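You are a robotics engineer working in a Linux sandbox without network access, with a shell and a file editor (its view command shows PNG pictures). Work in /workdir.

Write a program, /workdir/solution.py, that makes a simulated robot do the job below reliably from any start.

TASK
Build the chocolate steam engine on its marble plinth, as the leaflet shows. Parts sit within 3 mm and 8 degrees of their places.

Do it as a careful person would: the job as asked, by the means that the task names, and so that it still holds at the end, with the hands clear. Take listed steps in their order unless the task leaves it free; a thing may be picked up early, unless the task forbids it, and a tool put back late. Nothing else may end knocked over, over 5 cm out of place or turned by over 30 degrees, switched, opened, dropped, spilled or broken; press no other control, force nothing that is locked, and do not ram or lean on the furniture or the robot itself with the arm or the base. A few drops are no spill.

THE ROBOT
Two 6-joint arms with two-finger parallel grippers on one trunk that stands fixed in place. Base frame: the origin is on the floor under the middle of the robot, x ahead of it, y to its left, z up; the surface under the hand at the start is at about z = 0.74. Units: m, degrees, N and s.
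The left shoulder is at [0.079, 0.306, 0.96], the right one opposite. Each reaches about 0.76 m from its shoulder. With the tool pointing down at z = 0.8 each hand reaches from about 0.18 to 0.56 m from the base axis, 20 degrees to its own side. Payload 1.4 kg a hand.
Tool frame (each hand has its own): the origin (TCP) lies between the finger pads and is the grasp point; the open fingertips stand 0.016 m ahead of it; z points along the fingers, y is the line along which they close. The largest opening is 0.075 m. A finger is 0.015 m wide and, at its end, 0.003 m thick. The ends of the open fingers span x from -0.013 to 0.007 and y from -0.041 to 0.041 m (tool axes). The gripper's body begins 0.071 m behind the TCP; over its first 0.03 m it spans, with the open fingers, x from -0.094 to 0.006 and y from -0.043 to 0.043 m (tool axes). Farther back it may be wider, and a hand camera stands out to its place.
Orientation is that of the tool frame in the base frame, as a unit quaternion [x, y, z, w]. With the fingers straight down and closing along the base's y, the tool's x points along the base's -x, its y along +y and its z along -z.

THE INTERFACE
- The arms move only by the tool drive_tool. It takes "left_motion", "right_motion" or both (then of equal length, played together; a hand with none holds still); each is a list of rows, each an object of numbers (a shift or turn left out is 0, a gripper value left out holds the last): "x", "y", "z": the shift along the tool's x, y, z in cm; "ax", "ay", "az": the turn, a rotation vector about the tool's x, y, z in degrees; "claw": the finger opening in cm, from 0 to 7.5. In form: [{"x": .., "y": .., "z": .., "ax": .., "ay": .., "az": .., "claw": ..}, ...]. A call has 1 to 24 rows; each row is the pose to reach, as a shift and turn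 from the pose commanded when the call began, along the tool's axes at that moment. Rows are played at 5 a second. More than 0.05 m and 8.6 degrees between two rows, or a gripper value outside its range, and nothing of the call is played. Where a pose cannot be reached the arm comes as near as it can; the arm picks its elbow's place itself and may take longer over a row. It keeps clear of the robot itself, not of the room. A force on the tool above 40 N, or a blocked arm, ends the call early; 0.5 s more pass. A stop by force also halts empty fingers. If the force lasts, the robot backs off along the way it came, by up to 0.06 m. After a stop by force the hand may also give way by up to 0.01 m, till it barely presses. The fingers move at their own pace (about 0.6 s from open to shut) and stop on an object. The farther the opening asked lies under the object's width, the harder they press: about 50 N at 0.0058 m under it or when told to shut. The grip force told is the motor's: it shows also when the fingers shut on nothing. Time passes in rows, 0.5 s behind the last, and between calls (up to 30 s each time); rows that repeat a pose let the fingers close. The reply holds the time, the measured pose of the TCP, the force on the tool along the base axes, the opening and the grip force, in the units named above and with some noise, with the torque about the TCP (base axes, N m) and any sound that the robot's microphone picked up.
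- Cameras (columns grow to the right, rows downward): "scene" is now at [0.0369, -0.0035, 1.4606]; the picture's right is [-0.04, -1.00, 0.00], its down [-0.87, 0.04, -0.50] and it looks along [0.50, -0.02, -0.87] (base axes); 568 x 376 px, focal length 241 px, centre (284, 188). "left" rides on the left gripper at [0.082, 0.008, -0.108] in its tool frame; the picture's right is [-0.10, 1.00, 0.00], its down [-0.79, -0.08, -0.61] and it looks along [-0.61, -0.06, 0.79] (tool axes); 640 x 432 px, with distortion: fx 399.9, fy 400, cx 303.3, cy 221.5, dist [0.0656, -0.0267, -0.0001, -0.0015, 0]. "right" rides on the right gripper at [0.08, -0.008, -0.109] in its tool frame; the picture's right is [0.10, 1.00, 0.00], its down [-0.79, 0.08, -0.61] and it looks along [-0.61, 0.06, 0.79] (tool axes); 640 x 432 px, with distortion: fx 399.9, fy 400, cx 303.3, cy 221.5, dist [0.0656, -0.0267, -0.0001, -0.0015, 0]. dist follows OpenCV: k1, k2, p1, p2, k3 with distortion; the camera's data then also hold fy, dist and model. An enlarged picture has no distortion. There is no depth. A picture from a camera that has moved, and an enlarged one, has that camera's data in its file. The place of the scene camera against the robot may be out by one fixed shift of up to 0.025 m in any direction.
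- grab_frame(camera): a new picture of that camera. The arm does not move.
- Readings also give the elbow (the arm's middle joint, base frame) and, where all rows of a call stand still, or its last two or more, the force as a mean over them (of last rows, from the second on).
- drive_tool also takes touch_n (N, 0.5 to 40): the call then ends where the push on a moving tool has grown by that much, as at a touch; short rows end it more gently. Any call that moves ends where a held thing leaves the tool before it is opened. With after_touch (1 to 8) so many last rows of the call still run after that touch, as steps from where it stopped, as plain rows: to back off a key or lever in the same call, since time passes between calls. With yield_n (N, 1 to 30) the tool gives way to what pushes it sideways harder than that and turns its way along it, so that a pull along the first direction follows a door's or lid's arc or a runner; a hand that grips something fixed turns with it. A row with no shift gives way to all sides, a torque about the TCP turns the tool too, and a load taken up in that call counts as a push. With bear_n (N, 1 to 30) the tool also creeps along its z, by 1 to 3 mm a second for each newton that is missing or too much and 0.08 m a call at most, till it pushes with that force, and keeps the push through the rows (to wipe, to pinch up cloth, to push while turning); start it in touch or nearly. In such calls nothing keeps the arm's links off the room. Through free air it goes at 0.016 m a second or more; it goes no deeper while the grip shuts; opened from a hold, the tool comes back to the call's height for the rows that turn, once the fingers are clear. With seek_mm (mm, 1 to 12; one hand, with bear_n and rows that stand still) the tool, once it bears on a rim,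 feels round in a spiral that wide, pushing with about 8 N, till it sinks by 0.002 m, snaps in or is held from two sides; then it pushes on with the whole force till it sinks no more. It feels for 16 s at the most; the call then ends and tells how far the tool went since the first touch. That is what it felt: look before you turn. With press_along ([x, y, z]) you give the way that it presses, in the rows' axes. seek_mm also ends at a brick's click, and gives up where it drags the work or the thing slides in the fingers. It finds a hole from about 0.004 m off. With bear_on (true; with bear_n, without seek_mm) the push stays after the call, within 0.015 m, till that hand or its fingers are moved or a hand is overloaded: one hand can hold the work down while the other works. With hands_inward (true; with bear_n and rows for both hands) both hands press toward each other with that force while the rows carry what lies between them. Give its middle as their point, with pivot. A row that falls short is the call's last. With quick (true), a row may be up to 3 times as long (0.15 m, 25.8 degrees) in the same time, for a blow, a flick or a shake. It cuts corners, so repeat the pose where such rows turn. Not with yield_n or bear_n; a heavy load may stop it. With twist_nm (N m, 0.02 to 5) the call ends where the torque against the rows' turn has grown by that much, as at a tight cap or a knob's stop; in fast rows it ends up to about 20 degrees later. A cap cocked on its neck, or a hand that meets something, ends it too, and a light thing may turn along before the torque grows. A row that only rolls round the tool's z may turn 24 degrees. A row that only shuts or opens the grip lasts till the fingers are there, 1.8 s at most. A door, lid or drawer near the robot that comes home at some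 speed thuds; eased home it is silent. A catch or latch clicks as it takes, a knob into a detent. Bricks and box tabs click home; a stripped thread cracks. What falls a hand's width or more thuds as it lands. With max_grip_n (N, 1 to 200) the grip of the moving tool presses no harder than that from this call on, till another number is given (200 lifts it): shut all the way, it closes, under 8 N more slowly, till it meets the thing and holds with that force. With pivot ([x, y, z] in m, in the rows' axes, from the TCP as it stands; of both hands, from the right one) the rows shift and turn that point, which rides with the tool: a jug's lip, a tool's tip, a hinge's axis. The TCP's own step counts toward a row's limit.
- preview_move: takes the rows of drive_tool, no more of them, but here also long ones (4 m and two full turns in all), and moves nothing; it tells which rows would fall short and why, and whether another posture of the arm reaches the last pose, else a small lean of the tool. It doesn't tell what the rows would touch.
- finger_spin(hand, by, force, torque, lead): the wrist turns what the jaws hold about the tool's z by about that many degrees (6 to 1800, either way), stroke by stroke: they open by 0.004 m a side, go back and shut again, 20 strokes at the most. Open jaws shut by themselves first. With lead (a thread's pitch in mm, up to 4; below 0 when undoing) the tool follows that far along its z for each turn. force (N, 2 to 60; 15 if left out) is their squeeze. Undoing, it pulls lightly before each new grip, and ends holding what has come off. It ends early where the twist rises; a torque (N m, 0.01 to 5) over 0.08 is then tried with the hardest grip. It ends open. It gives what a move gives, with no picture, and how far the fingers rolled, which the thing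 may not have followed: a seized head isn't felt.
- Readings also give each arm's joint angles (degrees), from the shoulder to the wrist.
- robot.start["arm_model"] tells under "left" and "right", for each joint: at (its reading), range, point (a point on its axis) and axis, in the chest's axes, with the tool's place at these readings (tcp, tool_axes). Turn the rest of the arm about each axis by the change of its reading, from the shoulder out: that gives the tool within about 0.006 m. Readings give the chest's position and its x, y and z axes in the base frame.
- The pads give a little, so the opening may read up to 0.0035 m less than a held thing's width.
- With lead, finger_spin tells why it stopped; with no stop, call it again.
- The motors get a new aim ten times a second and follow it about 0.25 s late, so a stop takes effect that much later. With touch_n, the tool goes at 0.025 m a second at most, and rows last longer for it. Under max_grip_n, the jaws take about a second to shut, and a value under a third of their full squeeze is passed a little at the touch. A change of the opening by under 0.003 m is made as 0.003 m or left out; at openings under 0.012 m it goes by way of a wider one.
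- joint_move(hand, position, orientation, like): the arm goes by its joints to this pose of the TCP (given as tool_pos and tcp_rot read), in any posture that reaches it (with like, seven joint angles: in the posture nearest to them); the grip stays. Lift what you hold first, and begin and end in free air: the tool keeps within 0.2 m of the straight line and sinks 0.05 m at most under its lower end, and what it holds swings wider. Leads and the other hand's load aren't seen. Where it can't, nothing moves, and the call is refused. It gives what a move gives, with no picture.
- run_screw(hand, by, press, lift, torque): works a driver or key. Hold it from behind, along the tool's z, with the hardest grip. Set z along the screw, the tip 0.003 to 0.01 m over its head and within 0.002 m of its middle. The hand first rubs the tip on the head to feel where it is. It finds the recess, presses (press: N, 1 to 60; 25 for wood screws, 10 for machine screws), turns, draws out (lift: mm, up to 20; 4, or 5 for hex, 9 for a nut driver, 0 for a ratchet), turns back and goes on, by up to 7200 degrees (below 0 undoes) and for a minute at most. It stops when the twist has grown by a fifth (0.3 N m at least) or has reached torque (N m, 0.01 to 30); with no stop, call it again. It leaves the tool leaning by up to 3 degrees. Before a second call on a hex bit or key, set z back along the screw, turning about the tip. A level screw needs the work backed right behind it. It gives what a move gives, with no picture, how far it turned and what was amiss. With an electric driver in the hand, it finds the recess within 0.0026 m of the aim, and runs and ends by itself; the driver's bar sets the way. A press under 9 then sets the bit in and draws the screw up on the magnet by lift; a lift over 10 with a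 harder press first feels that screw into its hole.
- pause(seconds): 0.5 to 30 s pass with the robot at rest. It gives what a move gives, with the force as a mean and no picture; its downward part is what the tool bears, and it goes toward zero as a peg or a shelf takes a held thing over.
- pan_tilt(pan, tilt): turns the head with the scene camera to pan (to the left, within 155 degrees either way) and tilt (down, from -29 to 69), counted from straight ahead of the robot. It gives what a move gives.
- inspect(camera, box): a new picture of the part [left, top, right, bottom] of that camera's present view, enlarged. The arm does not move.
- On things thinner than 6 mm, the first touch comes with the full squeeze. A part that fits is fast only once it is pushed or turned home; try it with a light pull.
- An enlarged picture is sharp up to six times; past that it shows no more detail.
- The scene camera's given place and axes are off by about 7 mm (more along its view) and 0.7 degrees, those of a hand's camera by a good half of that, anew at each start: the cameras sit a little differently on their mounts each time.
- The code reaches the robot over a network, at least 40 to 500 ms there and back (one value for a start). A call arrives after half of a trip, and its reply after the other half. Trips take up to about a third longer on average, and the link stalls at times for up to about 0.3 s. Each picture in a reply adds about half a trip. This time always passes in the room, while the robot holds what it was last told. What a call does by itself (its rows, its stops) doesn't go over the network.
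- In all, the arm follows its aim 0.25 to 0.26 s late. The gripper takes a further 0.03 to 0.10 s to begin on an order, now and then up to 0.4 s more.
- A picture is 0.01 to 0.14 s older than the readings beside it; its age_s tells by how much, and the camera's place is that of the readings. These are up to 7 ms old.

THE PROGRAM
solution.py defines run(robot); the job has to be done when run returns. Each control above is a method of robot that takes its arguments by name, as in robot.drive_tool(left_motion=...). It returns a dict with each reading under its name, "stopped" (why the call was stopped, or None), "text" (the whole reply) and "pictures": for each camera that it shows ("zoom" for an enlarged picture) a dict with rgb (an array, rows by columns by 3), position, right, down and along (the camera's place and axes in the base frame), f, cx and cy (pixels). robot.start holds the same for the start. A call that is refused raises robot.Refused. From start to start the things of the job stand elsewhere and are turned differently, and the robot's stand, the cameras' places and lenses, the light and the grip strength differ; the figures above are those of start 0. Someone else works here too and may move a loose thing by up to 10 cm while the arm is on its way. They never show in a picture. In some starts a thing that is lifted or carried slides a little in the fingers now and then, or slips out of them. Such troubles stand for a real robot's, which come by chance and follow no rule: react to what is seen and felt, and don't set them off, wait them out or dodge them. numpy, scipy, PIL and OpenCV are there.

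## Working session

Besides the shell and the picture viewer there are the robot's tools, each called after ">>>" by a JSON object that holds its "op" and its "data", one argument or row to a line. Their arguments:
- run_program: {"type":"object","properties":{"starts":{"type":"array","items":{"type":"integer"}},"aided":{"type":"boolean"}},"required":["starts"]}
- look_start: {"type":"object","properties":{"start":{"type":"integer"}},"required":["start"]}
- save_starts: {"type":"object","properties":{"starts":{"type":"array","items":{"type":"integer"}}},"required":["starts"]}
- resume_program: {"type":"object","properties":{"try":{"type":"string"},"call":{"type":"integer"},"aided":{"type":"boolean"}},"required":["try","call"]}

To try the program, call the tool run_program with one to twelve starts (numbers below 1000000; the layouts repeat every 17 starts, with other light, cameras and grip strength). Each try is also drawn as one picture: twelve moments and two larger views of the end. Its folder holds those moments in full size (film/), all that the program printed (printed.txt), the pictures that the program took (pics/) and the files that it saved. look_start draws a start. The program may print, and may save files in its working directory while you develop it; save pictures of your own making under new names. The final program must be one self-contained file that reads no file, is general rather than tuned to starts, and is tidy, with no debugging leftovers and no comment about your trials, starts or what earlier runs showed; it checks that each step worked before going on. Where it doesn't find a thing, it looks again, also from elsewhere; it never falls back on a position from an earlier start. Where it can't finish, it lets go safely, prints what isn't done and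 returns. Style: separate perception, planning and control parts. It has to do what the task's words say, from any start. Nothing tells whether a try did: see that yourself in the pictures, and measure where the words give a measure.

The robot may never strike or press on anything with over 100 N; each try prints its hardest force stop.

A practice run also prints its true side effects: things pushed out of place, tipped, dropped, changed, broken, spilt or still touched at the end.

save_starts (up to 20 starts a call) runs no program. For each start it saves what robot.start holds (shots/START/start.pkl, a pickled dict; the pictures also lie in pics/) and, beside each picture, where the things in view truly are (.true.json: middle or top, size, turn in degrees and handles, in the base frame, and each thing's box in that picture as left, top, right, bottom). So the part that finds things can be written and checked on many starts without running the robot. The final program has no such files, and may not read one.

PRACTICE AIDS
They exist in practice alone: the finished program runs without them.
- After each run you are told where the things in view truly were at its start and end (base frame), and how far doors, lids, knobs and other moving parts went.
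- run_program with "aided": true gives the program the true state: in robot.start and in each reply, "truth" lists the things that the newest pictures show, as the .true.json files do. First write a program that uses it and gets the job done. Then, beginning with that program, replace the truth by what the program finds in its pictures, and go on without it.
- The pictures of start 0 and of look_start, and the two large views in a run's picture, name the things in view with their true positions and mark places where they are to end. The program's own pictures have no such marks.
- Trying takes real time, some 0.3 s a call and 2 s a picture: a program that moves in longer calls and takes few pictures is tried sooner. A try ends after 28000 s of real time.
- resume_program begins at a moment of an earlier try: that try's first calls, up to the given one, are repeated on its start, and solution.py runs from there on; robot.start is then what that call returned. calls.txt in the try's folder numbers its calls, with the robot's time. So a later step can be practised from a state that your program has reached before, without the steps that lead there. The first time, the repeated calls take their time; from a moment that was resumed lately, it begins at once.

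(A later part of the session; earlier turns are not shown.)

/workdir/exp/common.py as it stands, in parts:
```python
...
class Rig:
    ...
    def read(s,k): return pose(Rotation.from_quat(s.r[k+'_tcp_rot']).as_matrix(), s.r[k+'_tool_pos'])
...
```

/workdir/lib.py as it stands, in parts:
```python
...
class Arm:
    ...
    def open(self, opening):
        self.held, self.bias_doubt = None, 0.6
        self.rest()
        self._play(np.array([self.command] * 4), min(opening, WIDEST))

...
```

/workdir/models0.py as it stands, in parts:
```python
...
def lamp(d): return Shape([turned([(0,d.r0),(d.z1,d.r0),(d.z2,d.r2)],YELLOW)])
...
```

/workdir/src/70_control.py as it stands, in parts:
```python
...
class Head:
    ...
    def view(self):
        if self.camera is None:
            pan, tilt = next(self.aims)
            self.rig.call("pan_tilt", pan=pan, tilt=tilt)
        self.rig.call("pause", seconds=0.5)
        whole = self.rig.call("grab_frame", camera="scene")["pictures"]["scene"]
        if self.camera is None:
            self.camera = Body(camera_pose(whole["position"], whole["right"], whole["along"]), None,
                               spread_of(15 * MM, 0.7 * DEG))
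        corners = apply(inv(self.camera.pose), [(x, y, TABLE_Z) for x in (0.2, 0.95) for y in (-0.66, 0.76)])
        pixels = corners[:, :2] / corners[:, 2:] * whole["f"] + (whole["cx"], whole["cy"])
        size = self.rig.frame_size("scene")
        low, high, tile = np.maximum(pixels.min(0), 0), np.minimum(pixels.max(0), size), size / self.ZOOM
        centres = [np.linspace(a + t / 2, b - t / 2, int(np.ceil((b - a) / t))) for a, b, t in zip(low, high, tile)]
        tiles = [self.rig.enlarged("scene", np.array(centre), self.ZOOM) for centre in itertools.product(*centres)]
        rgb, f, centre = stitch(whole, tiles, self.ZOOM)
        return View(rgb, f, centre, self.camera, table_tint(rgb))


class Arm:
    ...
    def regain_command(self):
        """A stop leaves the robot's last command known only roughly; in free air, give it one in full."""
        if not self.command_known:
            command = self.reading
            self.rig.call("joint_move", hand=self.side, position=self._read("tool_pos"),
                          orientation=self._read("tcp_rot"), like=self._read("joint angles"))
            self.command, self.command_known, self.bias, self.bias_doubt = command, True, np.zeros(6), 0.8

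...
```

View /workdir/runs/066_start158/film.png

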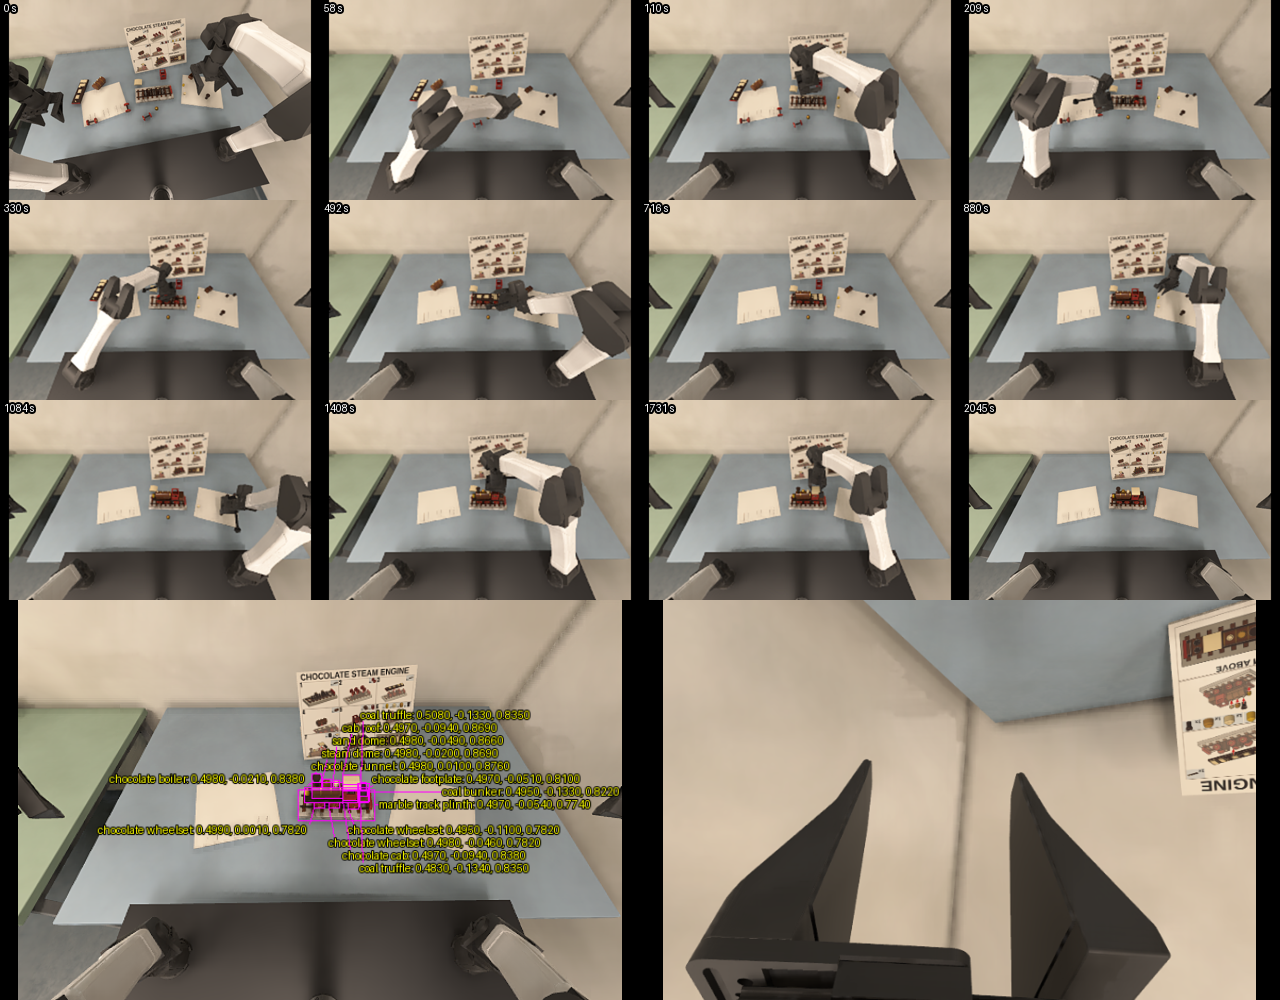

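```bash
cd /workdir; cat > tmp/last.py <<'E'
import glob,re,sys,cv2,numpy as np
rows=[]
for r in RUNS:
    P=sorted(glob.glob(f'runs/{r}/pics/*_zoom.png'),key=lambda p:int(re.findall(r'(\d+)_zoom',p)[0]))
    whole=P[-2*N::2]
    row=[]
    for p in whole:
        im=cv2.resize(cv2.imread(p),(400,270),interpolation=cv2.INTER_AREA)
        cv2.putText(im,r[-3:]+' '+re.findall(r'(\d+)_zoom',p)[0],(4,18),0,0.6,(0,255,255),2); row.append(im)
    rows+= [np.hstack(row[k:k+4]) for k in range(0,N,4)]
cv2.imwrite('tmp/b.png',np.vstack(rows))
E
python3 -c "RUNS=['066_start158','066_start164','066_start165']; N=8; exec(open('tmp/last.py').read())"; for r in 158 164 165; do tail -2 runs/066_start$r/calls.txt | cut -c1-100; ls runs/066_start$r/pics | sort -n | tail -1; done
```

```text
1206 2039.8 s inspect
1207 2044.9 s drive_tool
1273_zoom.png
825 1232.6 s inspect
826 1238.5 s drive_tool
883_zoom.png
831 1077.7 s inspect
832 1082.3 s drive_tool
885_zoom.png
```

View /workdir/tmp/b.png

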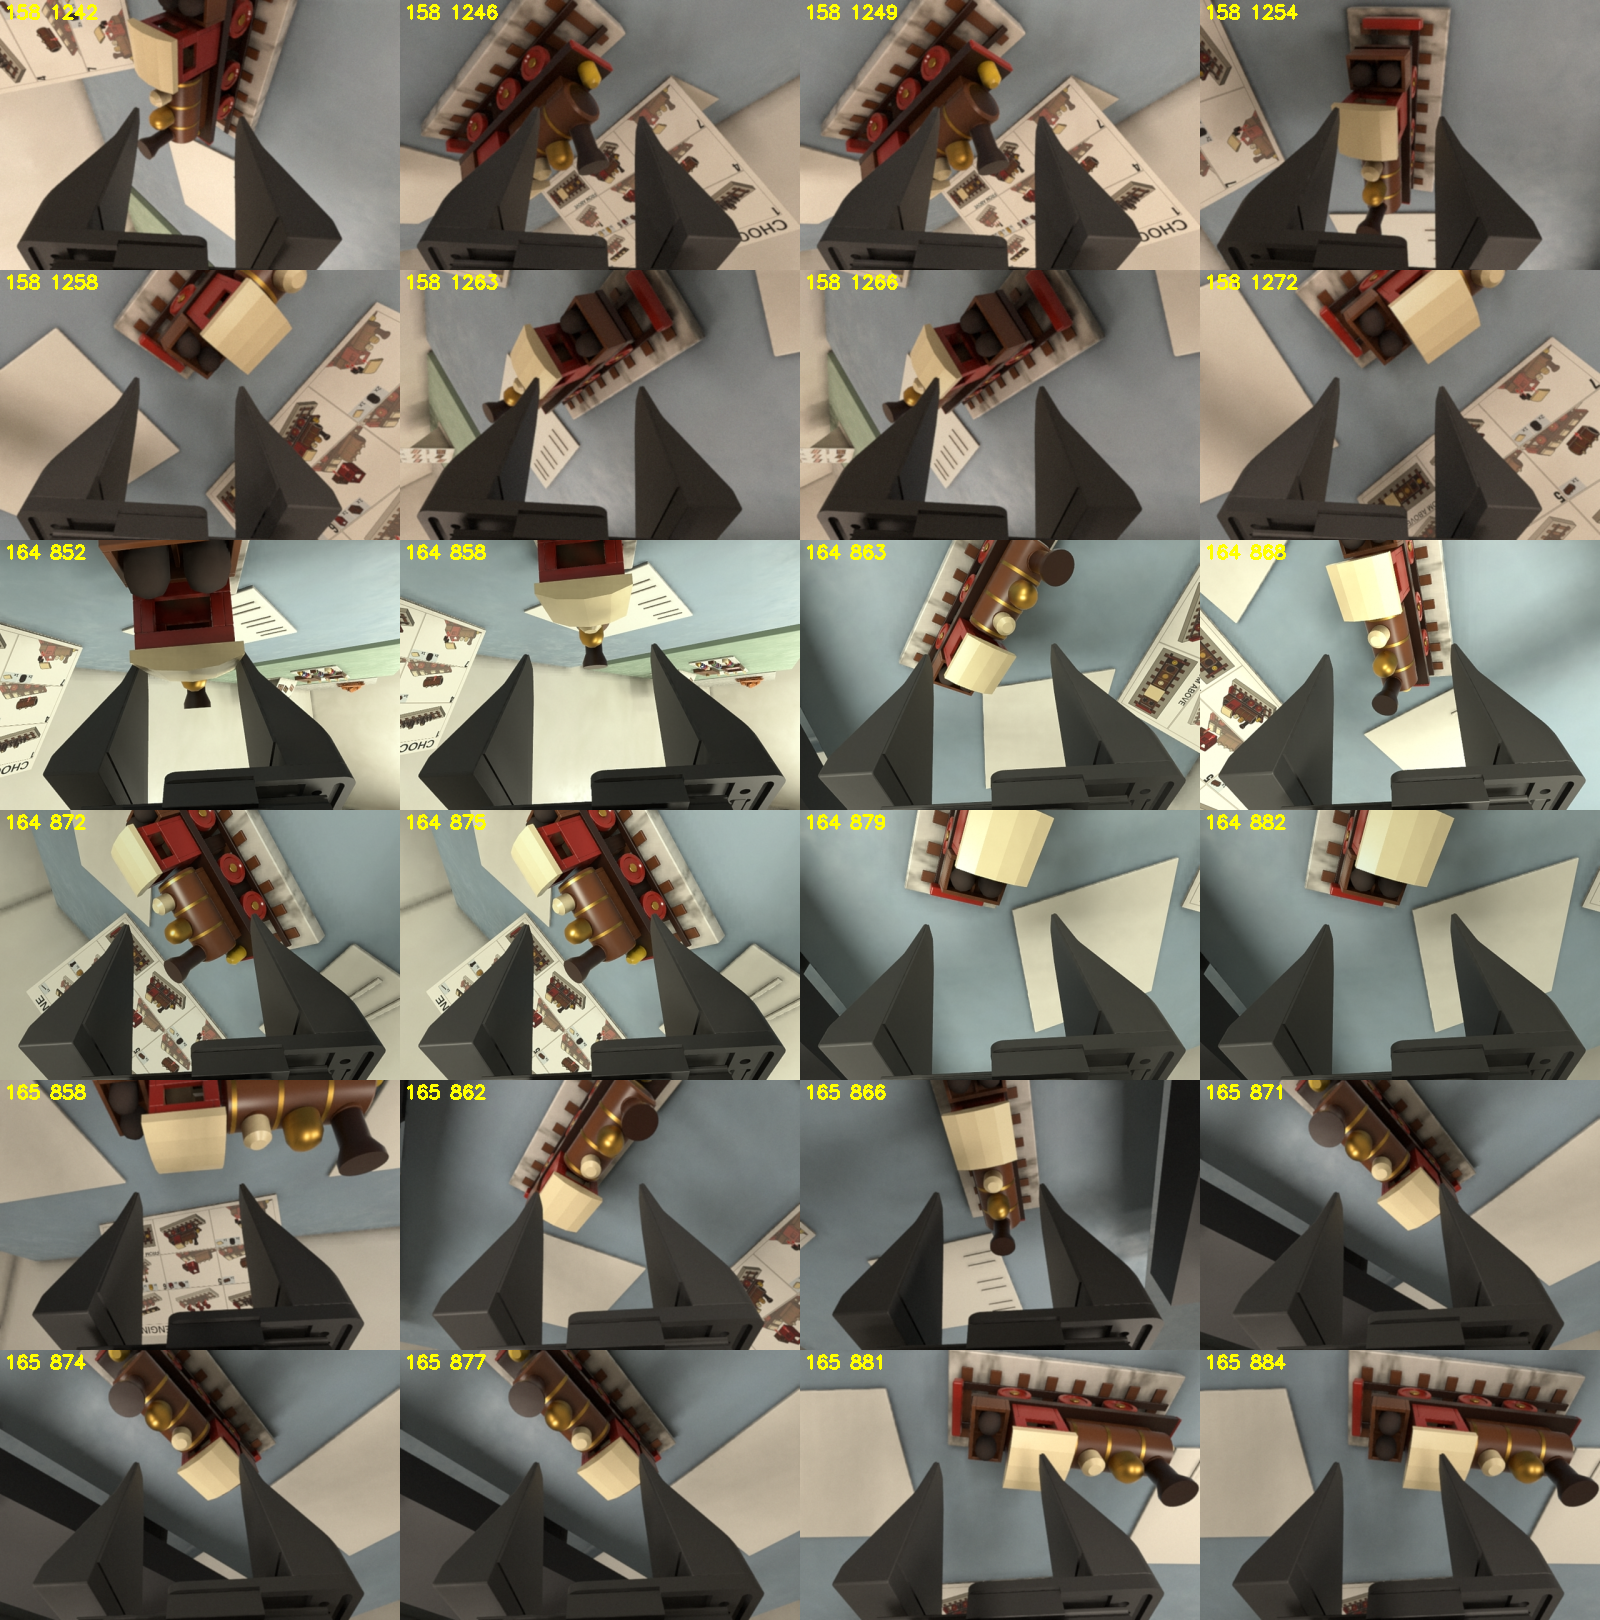

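```bash
cd /workdir; cat > tmp/lamp.py <<'E'
import glob,re,cv2,numpy as np
out=[]
for r in RUNS:
    P=sorted(glob.glob(f'runs/{r}/pics/*_zoom.png'),key=lambda p:int(re.findall(r'(\d+)_zoom',p)[0]))[-LAST:]
    sc=[]
    for p in P:
        im=cv2.imread(p); h=cv2.cvtColor(im,cv2.COLOR_BGR2HSV)
        m=((h[...,0]>21)&(h[...,0]<32)&(h[...,1]>170)&(h[...,2]>110)).astype(np.uint8)
        sc.append(m.sum())
    row=[]
    for k in sorted(np.argsort(sc)[-4:]):
        im=cv2.resize(cv2.imread(P[k]),(400,270),interpolation=cv2.INTER_AREA)
        cv2.putText(im,r[-3:]+' '+re.findall(r'(\d+)_zoom',P[k])[0],(4,18),0,0.6,(0,255,255),2); row.append(im)
    out.append(np.hstack(row))
cv2.imwrite('tmp/b.png',np.vstack(out))
E
python3 -c "RUNS=['066_start165']; LAST=24; exec(open('tmp/lamp.py').read())"; cmp solution.py old/final_066.py && echo same
```

```text
same
```

View /workdir/tmp/b.png

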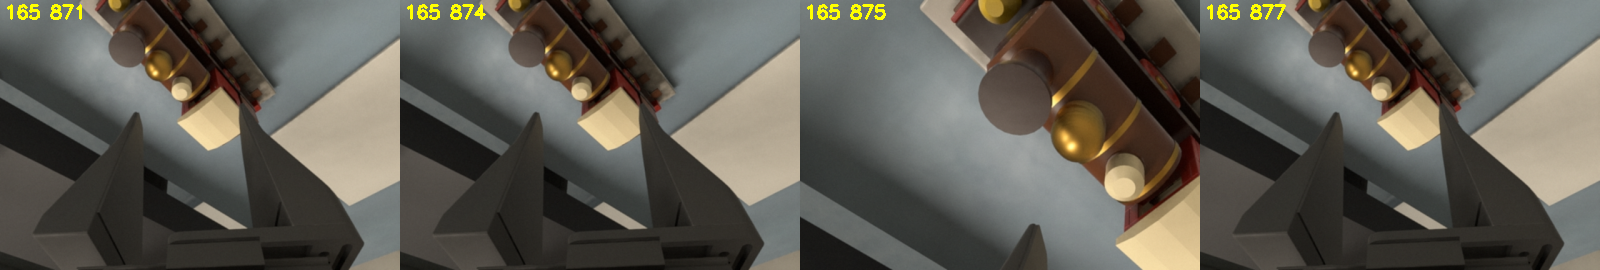

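>>> {"op": "run_program", "data": {
  "starts": [166,167,169,170,163,162]
}}

```text
start 166: the program ran to its end; ended at 1509 s after 1023 calls; force stops 0; side effects: none; picture: runs/067_start166/film.png
truly, at the start (base frame, m): marble track plinth middle [0.382, 0.053, 0.774], turned -4.0 degrees; chocolate wheelset middle [0.362, 0.506, 0.757], turned 59.0 degrees; chocolate wheelset middle [0.521, 0.217, 0.76], turned -29.0 degrees; chocolate wheelset middle [0.721, 0.374, 0.757], turned -65.0 degrees; chocolate footplate middle [0.295, 0.272, 0.749], turned 80.0 degrees; chocolate boiler middle [0.536, 0.395, 0.774], turned -21.0 degrees; chocolate funnel middle [0.509, -0.272, 0.764], turned 129.0 degrees; sand dome middle [0.493, -0.38, 0.754], turned -51.0 degrees; chocolate lamp middle [0.473, -0.165, 0.756], turned -4.0 degrees; chocolate cab middle [0.398, -0.323, 0.774], turned -44.0 degrees; cab roof middle [0.61, 0.133, 0.749], turned -71.0 degrees; coal bunker middle [0.65, -0.415, 0.755], turned -31.0 degrees; coal truffle middle [0.428, -0.374, 0.758], turned 143.0 degrees; coal truffle middle [0.72, -0.191, 0.752], turned -31.0 degrees; parts board middle [0.5, -0.288, 0.743], turned -76.0 degrees; parts board middle [0.53, 0.345, 0.745], turned -90.0 degrees
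truly, at the end (base frame, m): marble track plinth middle [0.382, 0.053, 0.774], turned -4.0 degrees; chocolate wheelset middle [0.438, 0.049, 0.782], turned -4.0 degrees; chocolate wheelset middle [0.375, 0.053, 0.782], turned -4.0 degrees; chocolate footplate middle [0.379, 0.052, 0.81], turned -4.0 degrees; chocolate boiler middle [0.348, 0.053, 0.838], turned -4.0 degrees; chocolate funnel middle [0.316, 0.055, 0.876], turned -26.0 degrees; steam dome middle [0.345, 0.053, 0.869], turned -67.0 degrees; sand dome middle [0.374, 0.052, 0.866], turned 141.0 degrees; chocolate cab middle [0.422, 0.049, 0.838], turned -4.0 degrees; cab roof middle [0.421, 0.049, 0.869], turned -4.0 degrees; coal bunker middle [0.462, 0.047, 0.822], turned -4.0 degrees; coal truffle middle [0.46, 0.035, 0.835], turned 11.0 degrees; coal truffle middle [0.463, 0.058, 0.835], turned -18.0 degrees
The engine is built.

start 167: the program ran to its end; ended at 1253 s after 930 calls; force stops 0; side effects: none; picture: runs/067_start167/film.png
truly, at the start (base frame, m): marble track plinth middle [0.49, 0.15, 0.774], turned -90.0 degrees; chocolate wheelset middle [0.289, 0.426, 0.757], turned 137.0 degrees; chocolate wheelset middle [0.64, 0.168, 0.757], turned -150.0 degrees; chocolate wheelset middle [0.37, 0.101, 0.757], turned -87.0 degrees; chocolate footplate middle [0.527, 0.435, 0.755], turned -89.0 degrees; chocolate boiler middle [0.464, 0.623, 0.768], turned -159.0 degrees; chocolate funnel middle [0.574, 0.007, 0.758], turned 88.0 degrees; steam dome middle [0.403, 0.196, 0.751], turned 133.0 degrees; sand dome middle [0.387, -0.225, 0.748], turned -16.0 degrees; chocolate cab middle [0.471, -0.269, 0.774], turned -11.0 degrees; cab roof middle [0.75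, 0.398, 0.749], turned 84.0 degrees; coal bunker middle [0.466, -0.031, 0.758], turned 126.0 degrees; coal truffle middle [0.302, -0.047, 0.752], turned 100.0 degrees; coal truffle middle [0.426, -0.173, 0.758], turned 98.0 degrees; parts board middle [0.545, -0.147, 0.743], turned -88.0 degrees; parts board middle [0.528, 0.431, 0.745], turned -89.0 degrees
truly, at the end (base frame, m): marble track plinth middle [0.49, 0.15, 0.774], turned -90.0 degrees; chocolate wheelset middle [0.491, 0.093, 0.782], turned 90.0 degrees; chocolate wheelset middle [0.489, 0.158, 0.782], turned -90.0 degrees; chocolate wheelset middle [0.49, 0.207, 0.782], turned -90.0 degrees; chocolate footplate middle [0.49, 0.155, 0.81], turned -90.0 degrees; chocolate boiler middle [0.49, 0.185, 0.838], turned -90.0 degrees; chocolate funnel middle [0.489, 0.218, 0.876], turned 75.0 degrees; steam dome middle [0.489, 0.187, 0.869], turned -75.0 degrees; sand dome middle [0.49, 0.159, 0.866], turned 30.0 degrees; chocolate lamp middle [0.489, 0.244, 0.82], turned -46.0 degrees; chocolate cab middle [0.489, 0.112, 0.838], turned 90.0 degrees; cab roof middle [0.489, 0.112, 0.869], turned 90.0 degrees; coal bunker middle [0.489, 0.072, 0.822], turned 90.0 degrees; coal truffle middle [0.502, 0.071, 0.835], turned 86.0 degrees; coal truffle middle [0.476, 0.071, 0.835], turned 142.0 degrees
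Trouble: the left arm doesn't get where it should.
The engine is built.

start 169: the program ran to its end; ended at 1596 s after 1124 calls; force stops 0; side effects: none; picture: runs/067_start169/film.png
truly, at the start (base frame, m): marble track plinth middle [0.54, 0.028, 0.774], turned 175.0 degrees; chocolate wheelset middle [0.592, 0.103, 0.757], turned 68.0 degrees; chocolate wheelset middle [0.34, 0.289, 0.757], turned -155.0 degrees; chocolate wheelset middle [0.387, 0.392, 0.757], turned -94.0 degrees; chocolate footplate middle [0.572, 0.361, 0.755], turned 86.0 degrees; chocolate boiler middle [0.714, 0.345, 0.773], turned 166.0 degrees; chocolate funnel middle [0.708, -0.287, 0.751], turned 103.0 degrees; steam dome middle [0.742, -0.31, 0.751], turned 152.0 degrees; sand dome middle [0.557, -0.459, 0.748], turned 11.0 degrees; chocolate lamp middle [0.348, -0.295, 0.75], turned 129.0 degrees; chocolate cab middle [0.433, -0.41, 0.773], turned -57.0 degrees; cab roof middle [0.792, 0.232, 0.749], turned 16.0 degrees; coal truffle middle [0.549, -0.238, 0.758], turned -30.0 degrees; coal truffle middle [0.432, -0.099, 0.752], turned -75.0 degrees; parts board middle [0.563, -0.308, 0.743], turned -90.0 degrees; parts board middle [0.576, 0.284, 0.745], turned -87.0 degrees
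truly, at the end (base frame, m): marble track plinth middle [0.517, 0.054, 0.774], turned 151.0 degrees; chocolate wheelset middle [0.565, 0.027, 0.782], turned -30.0 degrees; chocolate wheelset middle [0.468, 0.081, 0.782], turned 151.0 degrees; chocolate wheelset middle [0.524, 0.049, 0.782], turned 151.0 degrees; chocolate footplate middle [0.519, 0.052, 0.81], turned 151.0 degrees; chocolate boiler middle [0.546, 0.037, 0.838], turned 151.0 degrees; chocolate funnel middle [0.575, 0.021, 0.876], turned -148.0 degrees; steam dome middle [0.548, 0.035, 0.869], turned 156.0 degrees; sand dome middle [0.522, 0.05, 0.866], turned -2.0 degrees; chocolate cab middle [0.482, 0.072, 0.838], turned -29.0 degrees; cab roof middle [0.482, 0.072, 0.869], turned -30.0 degrees; coal bunker middle [0.446, 0.092, 0.822], turned -29.0 degrees; coal truffle middle [0.442, 0.081, 0.835], turned 32.0 degrees; coal truffle middle [0.453, 0.103, 0.835], turned -44.0 degrees
The engine is built.

start 170: the program ran to its end; ended at 1466 s after 1085 calls; force stops 0; side effects: none; picture: runs/067_start170/film.png
truly, at the start (base frame, m): marble track plinth middle [0.492, -0.061, 0.774], turned -99.0 degrees; chocolate wheelset middle [0.56, 0.29, 0.763], turned -113.0 degrees; chocolate wheelset middle [0.287, 0.057, 0.757], turned -167.0 degrees; chocolate wheelset middle [0.332, 0.334, 0.757], turned -22.0 degrees; chocolate footplate middle [0.678, 0.377, 0.755], turned -7.0 degrees; chocolate boiler middle [0.669, 0.073, 0.768], turned 153.0 degrees; steam dome middle [0.605, -0.163, 0.751], turned 129.0 degrees; chocolate lamp middle [0.379, -0.262, 0.75], turned 96.0 degrees; chocolate cab middle [0.572, -0.379, 0.774], turned 86.0 degrees; cab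 roof middle [0.675, 0.283, 0.755], turned 143.0 degrees; coal bunker middle [0.513, -0.453, 0.758], turned -93.0 degrees; coal truffle middle [0.346, -0.347, 0.752], turned 6.0 degrees; coal truffle middle [0.464, -0.35, 0.758], turned -68.0 degrees; parts board middle [0.58, -0.345, 0.743], turned -90.0 degrees; parts board middle [0.578, 0.271, 0.745], turned -88.0 degrees
truly, at the end (base frame, m): marble track plinth middle [0.492, -0.061, 0.774], turned -99.0 degrees; chocolate wheelset middle [0.501, -0.006, 0.782], turned -99.0 degrees; chocolate wheelset middle [0.483, -0.116, 0.782], turned -99.0 degrees; chocolate wheelset middle [0.493, -0.053, 0.782], turned 81.0 degrees; chocolate footplate middle [0.493, -0.057, 0.81], turned -98.0 degrees; chocolate boiler middle [0.496, -0.027, 0.838], turned -98.0 degrees; chocolate funnel middle [0.5, 0.004, 0.876], turned -125.0 degrees; steam dome middle [0.496, -0.026, 0.869], turned -169.0 degrees; sand dome middle [0.492, -0.054, 0.866], turned -19.0 degrees; chocolate lamp middle [0.505, 0.032, 0.82], turned 60.0 degrees; chocolate cab middle [0.486, -0.098, 0.838], turned -98.0 degrees; cab roof middle [0.486, -0.098, 0.869], turned 82.0 degrees; coal bunker middle [0.482, -0.138, 0.822], turned 81.0 degrees; coal truffle middle [0.471, -0.137, 0.835], turned -54.0 degrees; coal truffle middle [0.493, -0.14, 0.835], turned -153.0 degrees
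Trouble: the boiler has slipped out of the fingers.
Trouble: the boiler has slipped out of the fingers.
The engine is built.

start 163: the program ran to its end; ended at 1373 s after 973 calls; force stops 0; side effects: none; picture: runs/067_start163/film.png
truly, at the start (base frame, m): marble track plinth middle [0.482, 0.037, 0.774], turned -93.0 degrees; chocolate wheelset middle [0.37, 0.12, 0.757], turned 48.0 degrees; chocolate wheelset middle [0.519, 0.424, 0.763], turned 0.0 degrees; chocolate wheelset middle [0.28, 0.4, 0.757], turned 148.0 degrees; chocolate footplate middle [0.634, 0.207, 0.755], turned 86.0 degrees; chocolate boiler middle [0.742, 0.397, 0.768], turned -53.0 degrees; chocolate funnel middle [0.476, -0.438, 0.751], turned -167.0 degrees; steam dome middle [0.27, -0.232, 0.751], turned -17.0 degrees; sand dome middle [0.354, -0.159, 0.748], turned 162.0 degrees; chocolate lamp middle [0.638, -0.099, 0.75], turned -14.0 degrees; cab roof middle [0.336, 0.513, 0.749], turned -173.0 degrees; coal bunker middle [0.622, -0.02, 0.752], turned 108.0 degrees; coal truffle middle [0.599, -0.241, 0.758], turned 107.0 degrees; parts board middle [0.52, -0.284, 0.743], turned -88.0 degrees; parts board middle [0.55, 0.323, 0.745], turned -86.0 degrees
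truly, at the end (base frame, m): marble track plinth middle [0.482, 0.037, 0.774], turned -93.0 degrees; chocolate wheelset middle [0.479, -0.02, 0.782], turned 88.0 degrees; chocolate wheelset middle [0.484, 0.093, 0.782], turned -93.0 degrees; chocolate wheelset middle [0.482, 0.045, 0.782], turned -92.0 degrees; chocolate footplate middle [0.482, 0.04, 0.81], turned -92.0 degrees; chocolate boiler middle [0.483, 0.07, 0.838], turned -92.0 degrees; chocolate funnel middle [0.485, 0.102, 0.876], turned -35.0 degrees; steam dome middle [0.484, 0.072, 0.869], turned 115.0 degrees; sand dome middle [0.483, 0.043, 0.866], turned -126.0 degrees; chocolate lamp middle [0.485, 0.129, 0.82], turned 89.0 degrees; chocolate cab middle [0.48, -0.003, 0.838], turned 88.0 degrees; cab roof middle [0.481, -0.003, 0.869], turned 88.0 degrees; coal bunker middle [0.478, -0.042, 0.822], turned 88.0 degrees; coal truffle middle [0.464, -0.041, 0.835], turned -30.0 degrees; coal truffle middle [0.489, -0.042, 0.835], turned -92.0 degrees
The engine is built.

start 162: the program ran to its end; ended at 1076 s after 539 calls; force stops 0; side effects: none; picture: runs/067_start162/film.png
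truly, at the start (base frame, m): marble track plinth middle [0.393, 0.166, 0.774], turned 6.0 degrees; chocolate wheelset middle [0.737, 0.466, 0.757], turned 117.0 degrees; chocolate wheelset middle [0.422, 0.483, 0.763], turned -5.0 degrees; chocolate wheelset middle [0.404, 0.321, 0.76], turned -90.0 degrees; chocolate footplate middle [0.534, 0.437, 0.755], turned -83.0 degrees; chocolate boiler middle [0.581, 0.136, 0.768], turned 93.0 degrees; chocolate funnel middle [0.47, -0.275, 0.764], turned 60.0 degrees; steam dome middle [0.728, -0.137, 0.751], turned 49.0 degrees; sand dome middle [0.372, -0.216, 0.751], turned 23.0 degrees; chocolate lamp middle [0.451, -0.027, 0.75], turned -164.0 degrees; chocolate cab middle [0.472, 0.04, 0.768], turned 39.0 degrees; cab roof middle [0.638, 0.452, 0.755], turned -78.0 degrees; coal bunker middle [0.453, -0.123, 0.758], turned -175.0 degrees; coal truffle middle [0.552, -0.005, 0.752], turned 85.0 degrees; coal truffle middle [0.442, -0.344, 0.758], turned -95.0 degrees; parts board middle [0.535, 0.433, 0.745], turned -83.0 degrees
truly, at the end (base frame, m): marble track plinth middle [0.393, 0.166, 0.774], turned 6.0 degrees; chocolate wheelset middle [0.448, 0.171, 0.782], turned -174.0 degrees; chocolate wheelset middle [0.386, 0.165, 0.782], turned 6.0 degrees; chocolate wheelset middle [0.338, 0.16, 0.782], turned 6.0 degrees; chocolate footplate middle [0.301, 0.29, 0.748], turned -17.0 degrees; chocolate boiler middle [0.581, 0.136, 0.768], turned 93.0 degrees; chocolate funnel middle [0.47, -0.275, 0.764], turned 60.0 degrees; steam dome middle [0.728, -0.137, 0.751], turned 49.0 degrees; sand dome middle [0.372, -0.216, 0.751], turned 23.0 degrees; chocolate lamp middle [0.451, -0.027, 0.75], turned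 -164.0 degrees; chocolate cab middle [0.472, 0.04, 0.768], turned 39.0 degrees; cab roof middle [0.639, 0.453, 0.755], turned -78.0 degrees; coal bunker middle [0.453, -0.123, 0.758], turned -175.0 degrees; coal truffle middle [0.552, -0.005, 0.752], turned 85.0 degrees; coal truffle middle [0.442, -0.344, 0.758], turned -95.0 degrees
Trouble: the wheelset has slipped out of the fingers.
Trouble: the footplate has slipped out of the fingers.
Trouble: the left arm was stopped: out of reach.
Trouble: the left arm was stopped: out of reach.
Trouble: the left arm was stopped: out of reach.
Trouble: the left arm was stopped: out of reach.
Trouble: the left arm was stopped: out of reach.
Trouble: the left arm was stopped: out of reach.
Trouble: the left arm was stopped: out of reach.
Trouble: the left arm was stopped: out of reach.
Trouble: the left arm was stopped: out of reach.
Trouble: the left arm was stopped: out of reach.
Trouble: the left arm was stopped: out of reach.
Trouble: the left arm was stopped: out of reach.
Trouble: the left arm was stopped: out of reach.
Trouble: the left arm was stopped: out of reach.
Trouble: the left arm was stopped: out of reach.
Trouble: the left arm was stopped: out of reach.
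Trouble: the left arm was stopped: out of reach.
Trouble: the left arm was stopped: out of reach.
Trouble: the left arm was stopped: out of reach.
Trouble: the left arm was stopped: out of reach.
Trouble: the left arm was stopped: out of reach.
Trouble: the left arm was stopped: out of reach.
Not in place: footplate, boiler, bunker, cab, lamp, funnel, steam dome, sand dome, truffle, truffle, roof.
```

```bash
cd /workdir; wc -l runs/067_start162/calls.txt; awk '{printf "%s:%s ", $1, $4}' runs/067_start162/calls.txt | tr ' ' '\n' | sed -n 200,539p | sed 's/drive_tool/D/;s/inspect/i/;s/pause/p/;s/joint_move/J/;s/grab_frame/G/' | tr '\n' ' '; echo; sed -n 225,232p runs/067_start162/calls.txt; cat src/62_paths.py; sed -n 1,60p src/70_control.py
```

```text
539 runs/067_start162/calls.txt
200:p 201:i 202:i 203:D 204:D 205:D 206:D 207:p 208:i 209:i 210:D 211:D 212:p 213:i 214:i 215:D 216:p 217:i 218:i 219:D 220:D 221:p 222:i 223:i 224:D 225:D 226:p 227:D 228:p 229:i 230:i 231:D 232:p 233:i 234:i 235:D 236:D 237:p 238:i 239:i 240:D 241:D 242:p 243:D 244:D 245:p 246:i 247:i 248:D 249:D 250:D 251:p 252:i 253:i 254:D 255:p 256:i 257:i 258:D 259:p 260:i 261:i 262:D 263:p 264:i 265:i 266:D 267:D 268:p 269:D 270:p 271:i 272:i 273:D 274:D 275:J 276:D 277:p 278:G 279:i 280:i 281:i 282:i 283:i 284:i 285:D 286:p 287:i 288:i 289:D 290:p 291:i 292:i 293:D 294:D 295:p 296:i 297:i 298:D 299:p 300:i 301:i 302:D 303:p 304:i 305:i 306:D 307:p 308:i 309:i 310:D 311:D 312:D 313:D 314:D 315:D 316:D 317:D 318:p 319:i 320:i 321:D 322:p 323:i 324:i 325:D 326:p 327:i 328:i 329:D 330:p 331:i 332:i 333:D 334:p 335:i 336:i 337:D 338:D 339:D 340:p 341:D 342:D 343:D 344:D 345:D 346:p 347:i 348:i 349:D 350:p 351:i 352:i 353:D 354:D 355:p 356:i 357:i 358:D 359:p 360:i 361:i 362:D 363:p 364:i 365:i 366:D 367:p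 368:i 369:i 370:D 371:D 372:D 373:D 374:D 375:D 376:D 377:D 378:p 379:i 380:i 381:D 382:p 383:i 384:i 385:D 386:p 387:i 388:i 389:D 390:p 391:i 392:i 393:D 394:D 395:p 396:i 397:i 398:D 399:p 400:i 401:i 402:D 403:D 404:p 405:i 406:i 407:D 408:p 409:i 410:i 411:D 412:D 413:D 414:D 415:D 416:D 417:D 418:D 419:p 420:i 421:i 422:D 423:p 424:i 425:i 426:D 427:p 428:i 429:i 430:D 431:p 432:i 433:i 434:D 435:D 436:D 437:D 438:D 439:D 440:D 441:D 442:p 443:i 444:i 445:D 446:p 447:i 448:i 449:D 450:p 451:i 452:i 453:D 454:p 455:i 456:i 457:D 458:p 459:D 460:D 461:D 462:D 463:D 464:D 465:D 466:p 467:i 468:i 469:D 470:p 471:i 472:i 473:D 474:p 475:i 476:i 477:D 478:p 479:i 480:i 481:D 482:p 483:i 484:i 485:D 486:p 487:D 488:D 489:D 490:D 491:D 492:D 493:D 494:p 495:i 496:i 497:D 498:p 499:i 500:i 501:D 502:p 503:i 504:i 505:D 506:p 507:i 508:i 509:D 510:p 511:i 512:i 513:D 514:p 515:D 516:D 517:D 518:D 519:D 520:D 521:D 522:D 523:D 524:D 525:D 526:D 527:D 528:D 529:D 530:D 531:D 532:D 533:D 534:D 535:D 536:D 537:D 538:D 539:p 
225 408.3 s drive_tool
226 409.8 s pause
227 412.2 s drive_tool
228 413.6 s pause
229 414.1 s inspect
230 414.7 s inspect
231 419.7 s drive_tool
232 421.1 s pause


# ======================================================================================
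# Planning: free ways for an arm, and places to look from
# ======================================================================================

def parked(side):
    """Joint angles at which the hand is high over its shoulder, out of the other's way and the scene camera's."""
    return np.array([38 if side == "left" else -38, -30, 90, 80, 0, 0]) * DEG


def joint_line(vias, step=1.5 * DEG):
    parts = [np.linspace(a, b, int(np.abs(b - a).max() / step) + 2)[1:] for a, b in zip(vias, vias[1:])]
    return np.vstack([vias[0]] + parts)


def free_way(model, start, goal, balls, obstacles, margin):
    """Joint readings from start to goal, as low as keeps the balls on the tool that margin clear; None if none does.

    Near both ends the way may be as close to things as the ends themselves are.
    """
    ends = model.tool(np.array([start, goal]))
    at_ends = np.minimum(clearance(ends, balls, obstacles, margin), margin) - 1 * MM
    radial = unit((ends[:, :3, 3] - ARM_BASE[model.side]) * (1, 1, 0))
    best, best_slack = None, -margin / 2
    for level, inward in itertools.product(TABLE_Z + np.array([0, 90, 130, 170, 220, 280]) * MM, (0, 0.06, 0.14)):
        raised = moved(ends, np.maximum(level - ends[:, 2, 3:], 0) * Z - inward * radial)
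        vias = within_limits(model.joints(raised, 1)[0], 3 * DEG) if level > TABLE_Z or inward else []
        way = joint_line([start, *vias, goal])
        tools = model.tool(way)
        from_ends = np.linalg.norm(tools[:, None, :3, 3] - ends[:, :3, 3], axis=-1)
        needed = np.minimum((at_ends + 0.2 * from_ends).min(1), margin)
        slack = (clearance(tools, balls, obstacles, margin) - needed).min()
        if slack >= 0:
            return way
        if slack > best_slack:
            best, best_slack = way, slack
    return best


def last_astride(tools, gap, opening, things):
    """How far along a way of tool poses the hand has to go before its fingers may move from that gap to another."""
    swept = np.vstack([hand_balls(width) for width in np.linspace(opening, gap, 4)])
    return int(clearance(tools[:len(tools) // 2 + 1], swept, things, 15 * MM, False).argmax())


def clear_above(model, tool, balls, obstacles):
    """Joint readings that put the tool just high enough over that pose to be well clear, or as high as it reaches."""
    raised = moved(tool, (LIFT + np.arange(5)[:, None] * 12 * MM) * Z)
    q, room = model.joints(raised)
    reached = max(np.cumprod(room > 3 * DEG).sum(), 1)
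    return q[clearance(raised[:reached], balls, obstacles, 20 * MM).argmax()]


def way_down(tool, balls, obstacles, lowest, margin=7 * MM):
    """The sideways offset that leaves most room to come down to that far over a tool pose.

    Also gives the height below which the way straight down is narrow.
    """
    heights = np.arange(lowest, LIFT + 50 * MM, 3 * MM)
    offsets = np.vstack([0 * X] + [reach * MM * turns_about(Z, 8)[:, :3, 0] for reach in (2, 4, 6)])
    lacking = margin - clearance(moved(tool, offsets[:, None] + heights[:, None] * Z), balls, obstacles, margin)
    best = (np.sum(lacking ** 2, 1) + 0.3 * np.sum(offsets ** 2, 1)).argmin()
    return offsets[best], max(heights[lacking[0] > 0.5 * MM], default=0) + 3 * MM


def parting_gap(tool, width, obstacles):
    """The opening at which to leave a part of that width: as wide as the fingers have room for."""
    sweep = drawn_back(tool, np.linspace(0, HOVER, 6)[:, None])
    spares = SPARE_TO_LEAVE + np.array([0, 2, 4, 6, 9, 12]) * MM
    rooms = [clearance(sweep, hand_balls(width + spare), obstacles, 10 * MM).min() for spare in spares]
    return width + spares[np.argmax(np.minimum(rooms, spares / 2 - 0.5 * MM))]


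def hand_turns(heading, tilt, roll):
    """Orientations of a tool that leans by tilt from pointing down, toward that heading, and is rolled about itself."""
    return rot(heading * Z) @ rot((np.pi / 2 - tilt) * Y) @ rot(roll * X) @ TOOL_AT_ZERO


def viewpoints(model, obstacles, target, distance, count, margin, blockers=()):
    """Joint readings at which the hand camera has the target above the fingers and not behind the blockers.

    They are as unlike each other, and the readings of the last look, as may be; where room is scarce, farther off.
    """
    outward = np.arctan2(*(target - ARM_BASE[model.side])[1::-1])
    grid = np.meshgrid(np.arange(-45, 46, 15), np.arange(-15, 61, 15), np.arange(-105, 106, 15), (0, 40 * MM))
    swing, tilt, roll, farther = np.reshape(grid, (4, -1, 1))
    aims = apply(model.mount, (distance + farther) * unit([0, -0.25, 1]))
    tools = pose(hand_turns(outward + swing * DEG, tilt * DEG, roll * DEG), target) @ shift(-aims)
    q, room = model.joints(tools, 1)
    sights = unit((tools @ model.mount)[:, :3, 3] - target)
    fine = np.flatnonzero((room > 10 * DEG) & (np.abs(q[:, 4]) < 50 * DEG) & (sights[:, 2] > 0.35))
    if len(fine):
        fine = fine[clearance(tools[fine], hand_balls(WIDEST)[::3], obstacles, margin) >= margin - 1e-9]
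    if not len(fine):
        return viewpoints(model, obstacles, target, distance + 0.08, count, margin, blockers) if distance < 0.32 else []
    q, sights = q[fine], sights[fine]
    lines = shift(target + np.linspace(15 * MM, 120 * MM, 12)[:, None, None] * sights)
    worth = 2 * sights[:, 2] - 3 * (clearance(lines, np.zeros((1, 4)), blockers, 4 * MM, False).min(0) < 3 * MM)
    worth -= 0.1 * np.abs(q[:, 4:]).sum(1) + farther[fine, 0] / (60 * MM)
    last_sight = unit((model.tool(model.last_q) @ model.mount)[:3, 3] - target)
    traits, chosen = np.hstack([q, 3 * sights]), [np.r_[model.last_q, 3 * last_sight]]
    for _ in range(count):
        novelty = np.linalg.norm(traits[:, None] - chosen, axis=-1).min(1)
        chosen.append(traits[np.argmax(np.minimum(novelty, 2.5) + worth)])
    return [trait[:6] for trait in chosen[1:]]


# ======================================================================================
# Control: the head and the arms
# ======================================================================================

GUARD_N, FULL_GRIP_N, LEAST_GRIP_N = 25, 200, 0.8


class Trouble(Exception):
    """A step has not worked out; the job goes on from a fresh look."""


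class SceneChanged(Trouble):
    """Something doesn't lie where it is believed to."""


class Slip(Trouble):
    """What was between the fingers has left them, or is no longer held as it was."""


class Rig:
    """The robot, with its latest readings."""

    def __init__(self, robot):
        self.robot, self.readings = robot, dict(robot.start)

    def call(self, control, **arguments):
        try:
            reply = getattr(self.robot, control)(**arguments)
        except self.robot.Refused as refusal:
            raise Trouble(f"{control} was refused: {refusal}") from refusal
        self.readings.update(reply)
        return reply

    def picture(self, camera, box):
        return self.call("inspect", camera=camera, box=[float(edge) for edge in box])["pictures"]["zoom"]

    def frame_size(self, camera):
        return np.array(self.robot.start["pictures"][camera]["rgb"].shape[1::-1])

    def enlarged(self, camera, pixel, zoom):
        """A picture of the part of the camera's view round that pixel."""
        size = self.frame_size(camera)
        corner = np.clip(pixel - size / zoom / 2, 0, size - size / zoom)
        return self.picture(camera, [*corner, *(corner + size / zoom)])


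class Head:
    """Takes in the whole table with the scene camera."""
    ZOOM, AIMS = 3, ((0, 56), (15, 48), (-15, 48), (0, 64))

    def __init__(self, rig):
        self.rig, self.camera, self.aims = rig, None, itertools.cycle(self.AIMS)

    def look_elsewhere(self):
        self.camera = None

    def view(self):
        if self.camera is None:
```

View /workdir/runs/067_start162/film.png

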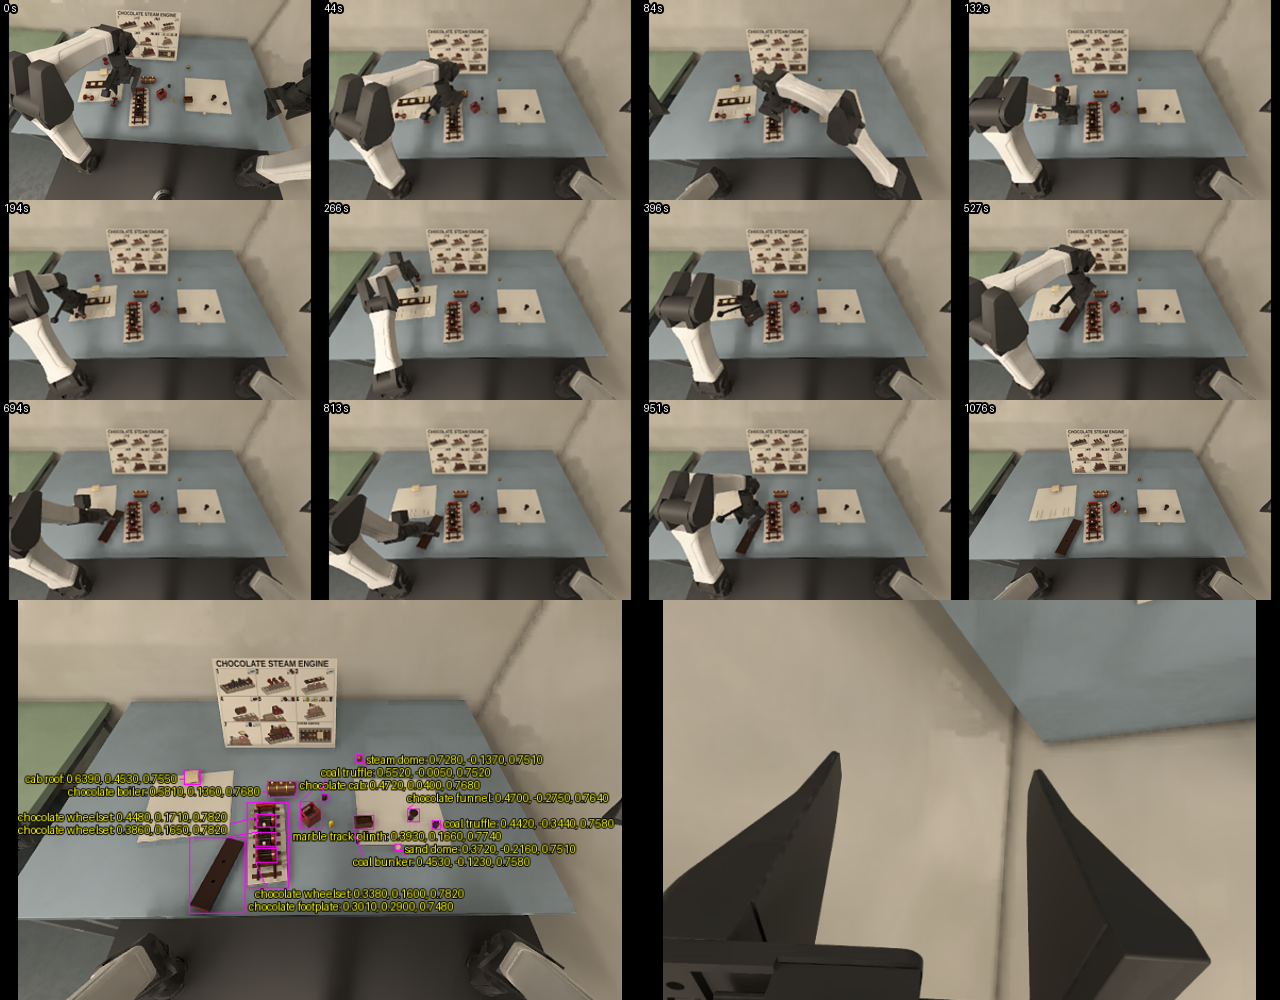

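```bash
cd /workdir; cat > tmp/seq.py <<'E'
import glob,re,cv2,json,numpy as np
P=sorted(glob.glob(f'runs/{R}/pics/*_zoom.png'),key=lambda p:int(re.findall(r'(\d+)_zoom',p)[0]))
calls=[int(l.split()[0]) for l in open(f'runs/{R}/calls.txt') if 'inspect' in l]
print(len(P),len(calls))
pairs=list(zip(calls[::-1],P[::-1]))[::-1]; d=dict(pairs)
sel=[(c,p) for c,p in pairs if A<=c<=B and c-1 not in d]
ims=[]
for c,p in sel:
    im=cv2.resize(cv2.imread(p),(W,W*27//40),interpolation=cv2.INTER_AREA); cv2.putText(im,str(c),(4,18),0,0.6,(0,255,255),2); ims.append(im)
n=1600//W
while len(ims)%n: ims.append(0*ims[0])
cv2.imwrite('tmp/b.png',np.vstack([np.hstack(ims[k:k+n]) for k in range(0,len(ims),n)]))
E
python3 -c "R='067_start162'; A,B,W=285,515,266; exec(open('tmp/seq.py').read())"; grep -n "FOOTPLATE = " -A5 src/40_catalogue.py; grep -n "def footplate_shape" -A16 src/40_catalogue.py; grep -n "def rests" -A22 src/40_catalogue.py; cat runs/067_start162/pics/$(ls runs/067_start162/pics | sort -n | tail -2 | head -1)
```

```text
200 200
176:FOOTPLATE = Kind("footplate", footplate_shape(), ONCE, [-Z, Z, Y, -Y], both_ways(
177-    [((2 + x, 0, 6), Y, 54, (x / 18) ** 2) for x in (0, -15, 15, -30, 30, -60, 60)]
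178-    + [((-6.8, 0, z), X, 27.2, 3) for z in (12.6, 13.6)] + [((0, 0, 12.6), Y, 22.3, 4)]), 25, 1.4)
179-BOILER = Kind("boiler", boiler_shape(), ONCE, [-Z, X, -X, (0, 1, -0.26), (0, -1, -0.26)], both_ways(
180-    [((x, 0, 26.3), Y, 42, (x / 14) ** 2) for x in (0, -12, 12, -28, 28)]
181-    + [((0, 0, 26.3), rot(a * DEG * X) @ Y, 42, (a / 20) ** 2) for a in (-30, -15, 15, 30)]
47:def footplate_shape():
48-    pads = [((-67.7, -40.5), span(0, 22.3)), ((-20.4, 6.8), span(0, 22.3)), ((26.4, 37), (8, 19.65)),
49-            ((37, 59.4), span(0, 39.3)), ((71, 95.1), span(0, 45.3))]
50-    pieces = [block((-98.8, 101), span(0, 54), (0, 8.9), DARK), block((-101.1, -98.8), span(0, 54), (0, 8.9), RED),
51-              peg(-89.6, 8.9, 18, 3.7)]
52-    return Shape(pieces + [block(x, y, (8.9, 15.1), CREAM, bevel=1.5) for x, y in pads])
53-
54-
55-def boiler_shape():
56-    axis = dict(at=(0, 0, 26.3), axis=0, n=32)
57-    pieces = [turned([(-46, 19.7), (-44.8, 20.95), (44.8, 20.95), (46, 19.7)], MILK, **axis),
58-              turned([(-46.9, 16.9), (-45, 16.9)], DARK, **axis), *walls(83.5, 30.8, 3.5, (0, 11.5), MILK, -0.55)]
59-    pieces += [turned([(x - 1.55, 21.25), (x + 1.55, 21.25)], GOLD, **axis) for x in (-18, 12.2, 41.3)]
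60-    for x in BOILER_PEGS:
61-        pieces += [turned([(40, 9.5), (48, 9.5)], MILK, (x, 0, 0), n=16), peg(x, 48, 57, 3.7)]
62-    return Shape(pieces)
63-
132:    def rests(self, downs, step):
133-        """For each way down, its poses of rest over the origin of a level floor, at distinct headings a step apart."""
134-        for down in downs:
135-            R = turn_between(down, -Z)
136-            middle = R @ self.shape.centre
137-            rest = pose(R, [-middle[0], -middle[1], -(self.shape.corners @ R[2]).min()])
138-            keeps_level = np.sum(self.symmetries[:, :3, :3] @ R[2] @ R[2] > 0.999)
139-            yield pose(rot(np.arange(0, 2 * np.pi / keeps_level - 1e-6, step)[:, None] * Z)) @ rest
140-
141-
142-def both_ways(pinches):
143-    return [(point, s * axis, width, cost) for point, axis, width, cost in pinches for s in BOTH]
144-
145-
146-def round_peg(point, width, cost):
147-    return [(point, axis, width, cost) for axis in turns_about(Z, 12)[:6, :3, 1]]
148-
149-
150-def box_pinches(length, width, heights):
151-    """Across the middle of a box at these (height, cost), and near its upper corners."""
152-    top = max(heights)[0] + 2
153-    return ([((0, 0, z), axis, size, cost) for axis, size in ((X, length), (Y, width)) for z, cost in heights]
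154-            + [((s * (length / 2 - 6), 0, top), Y, width, 2) for s in BOTH]
{"position": [0.2229, 0.2604, 0.837], "right": [-0.3439, 0.9097, -0.2328], "down": [0.3041, 0.3424, 0.889], "along": [0.8884, 0.2349, -0.3943], "f": 809.1, "cx": 201.7, "cy": 442.9, "age_s": 0.029}
```

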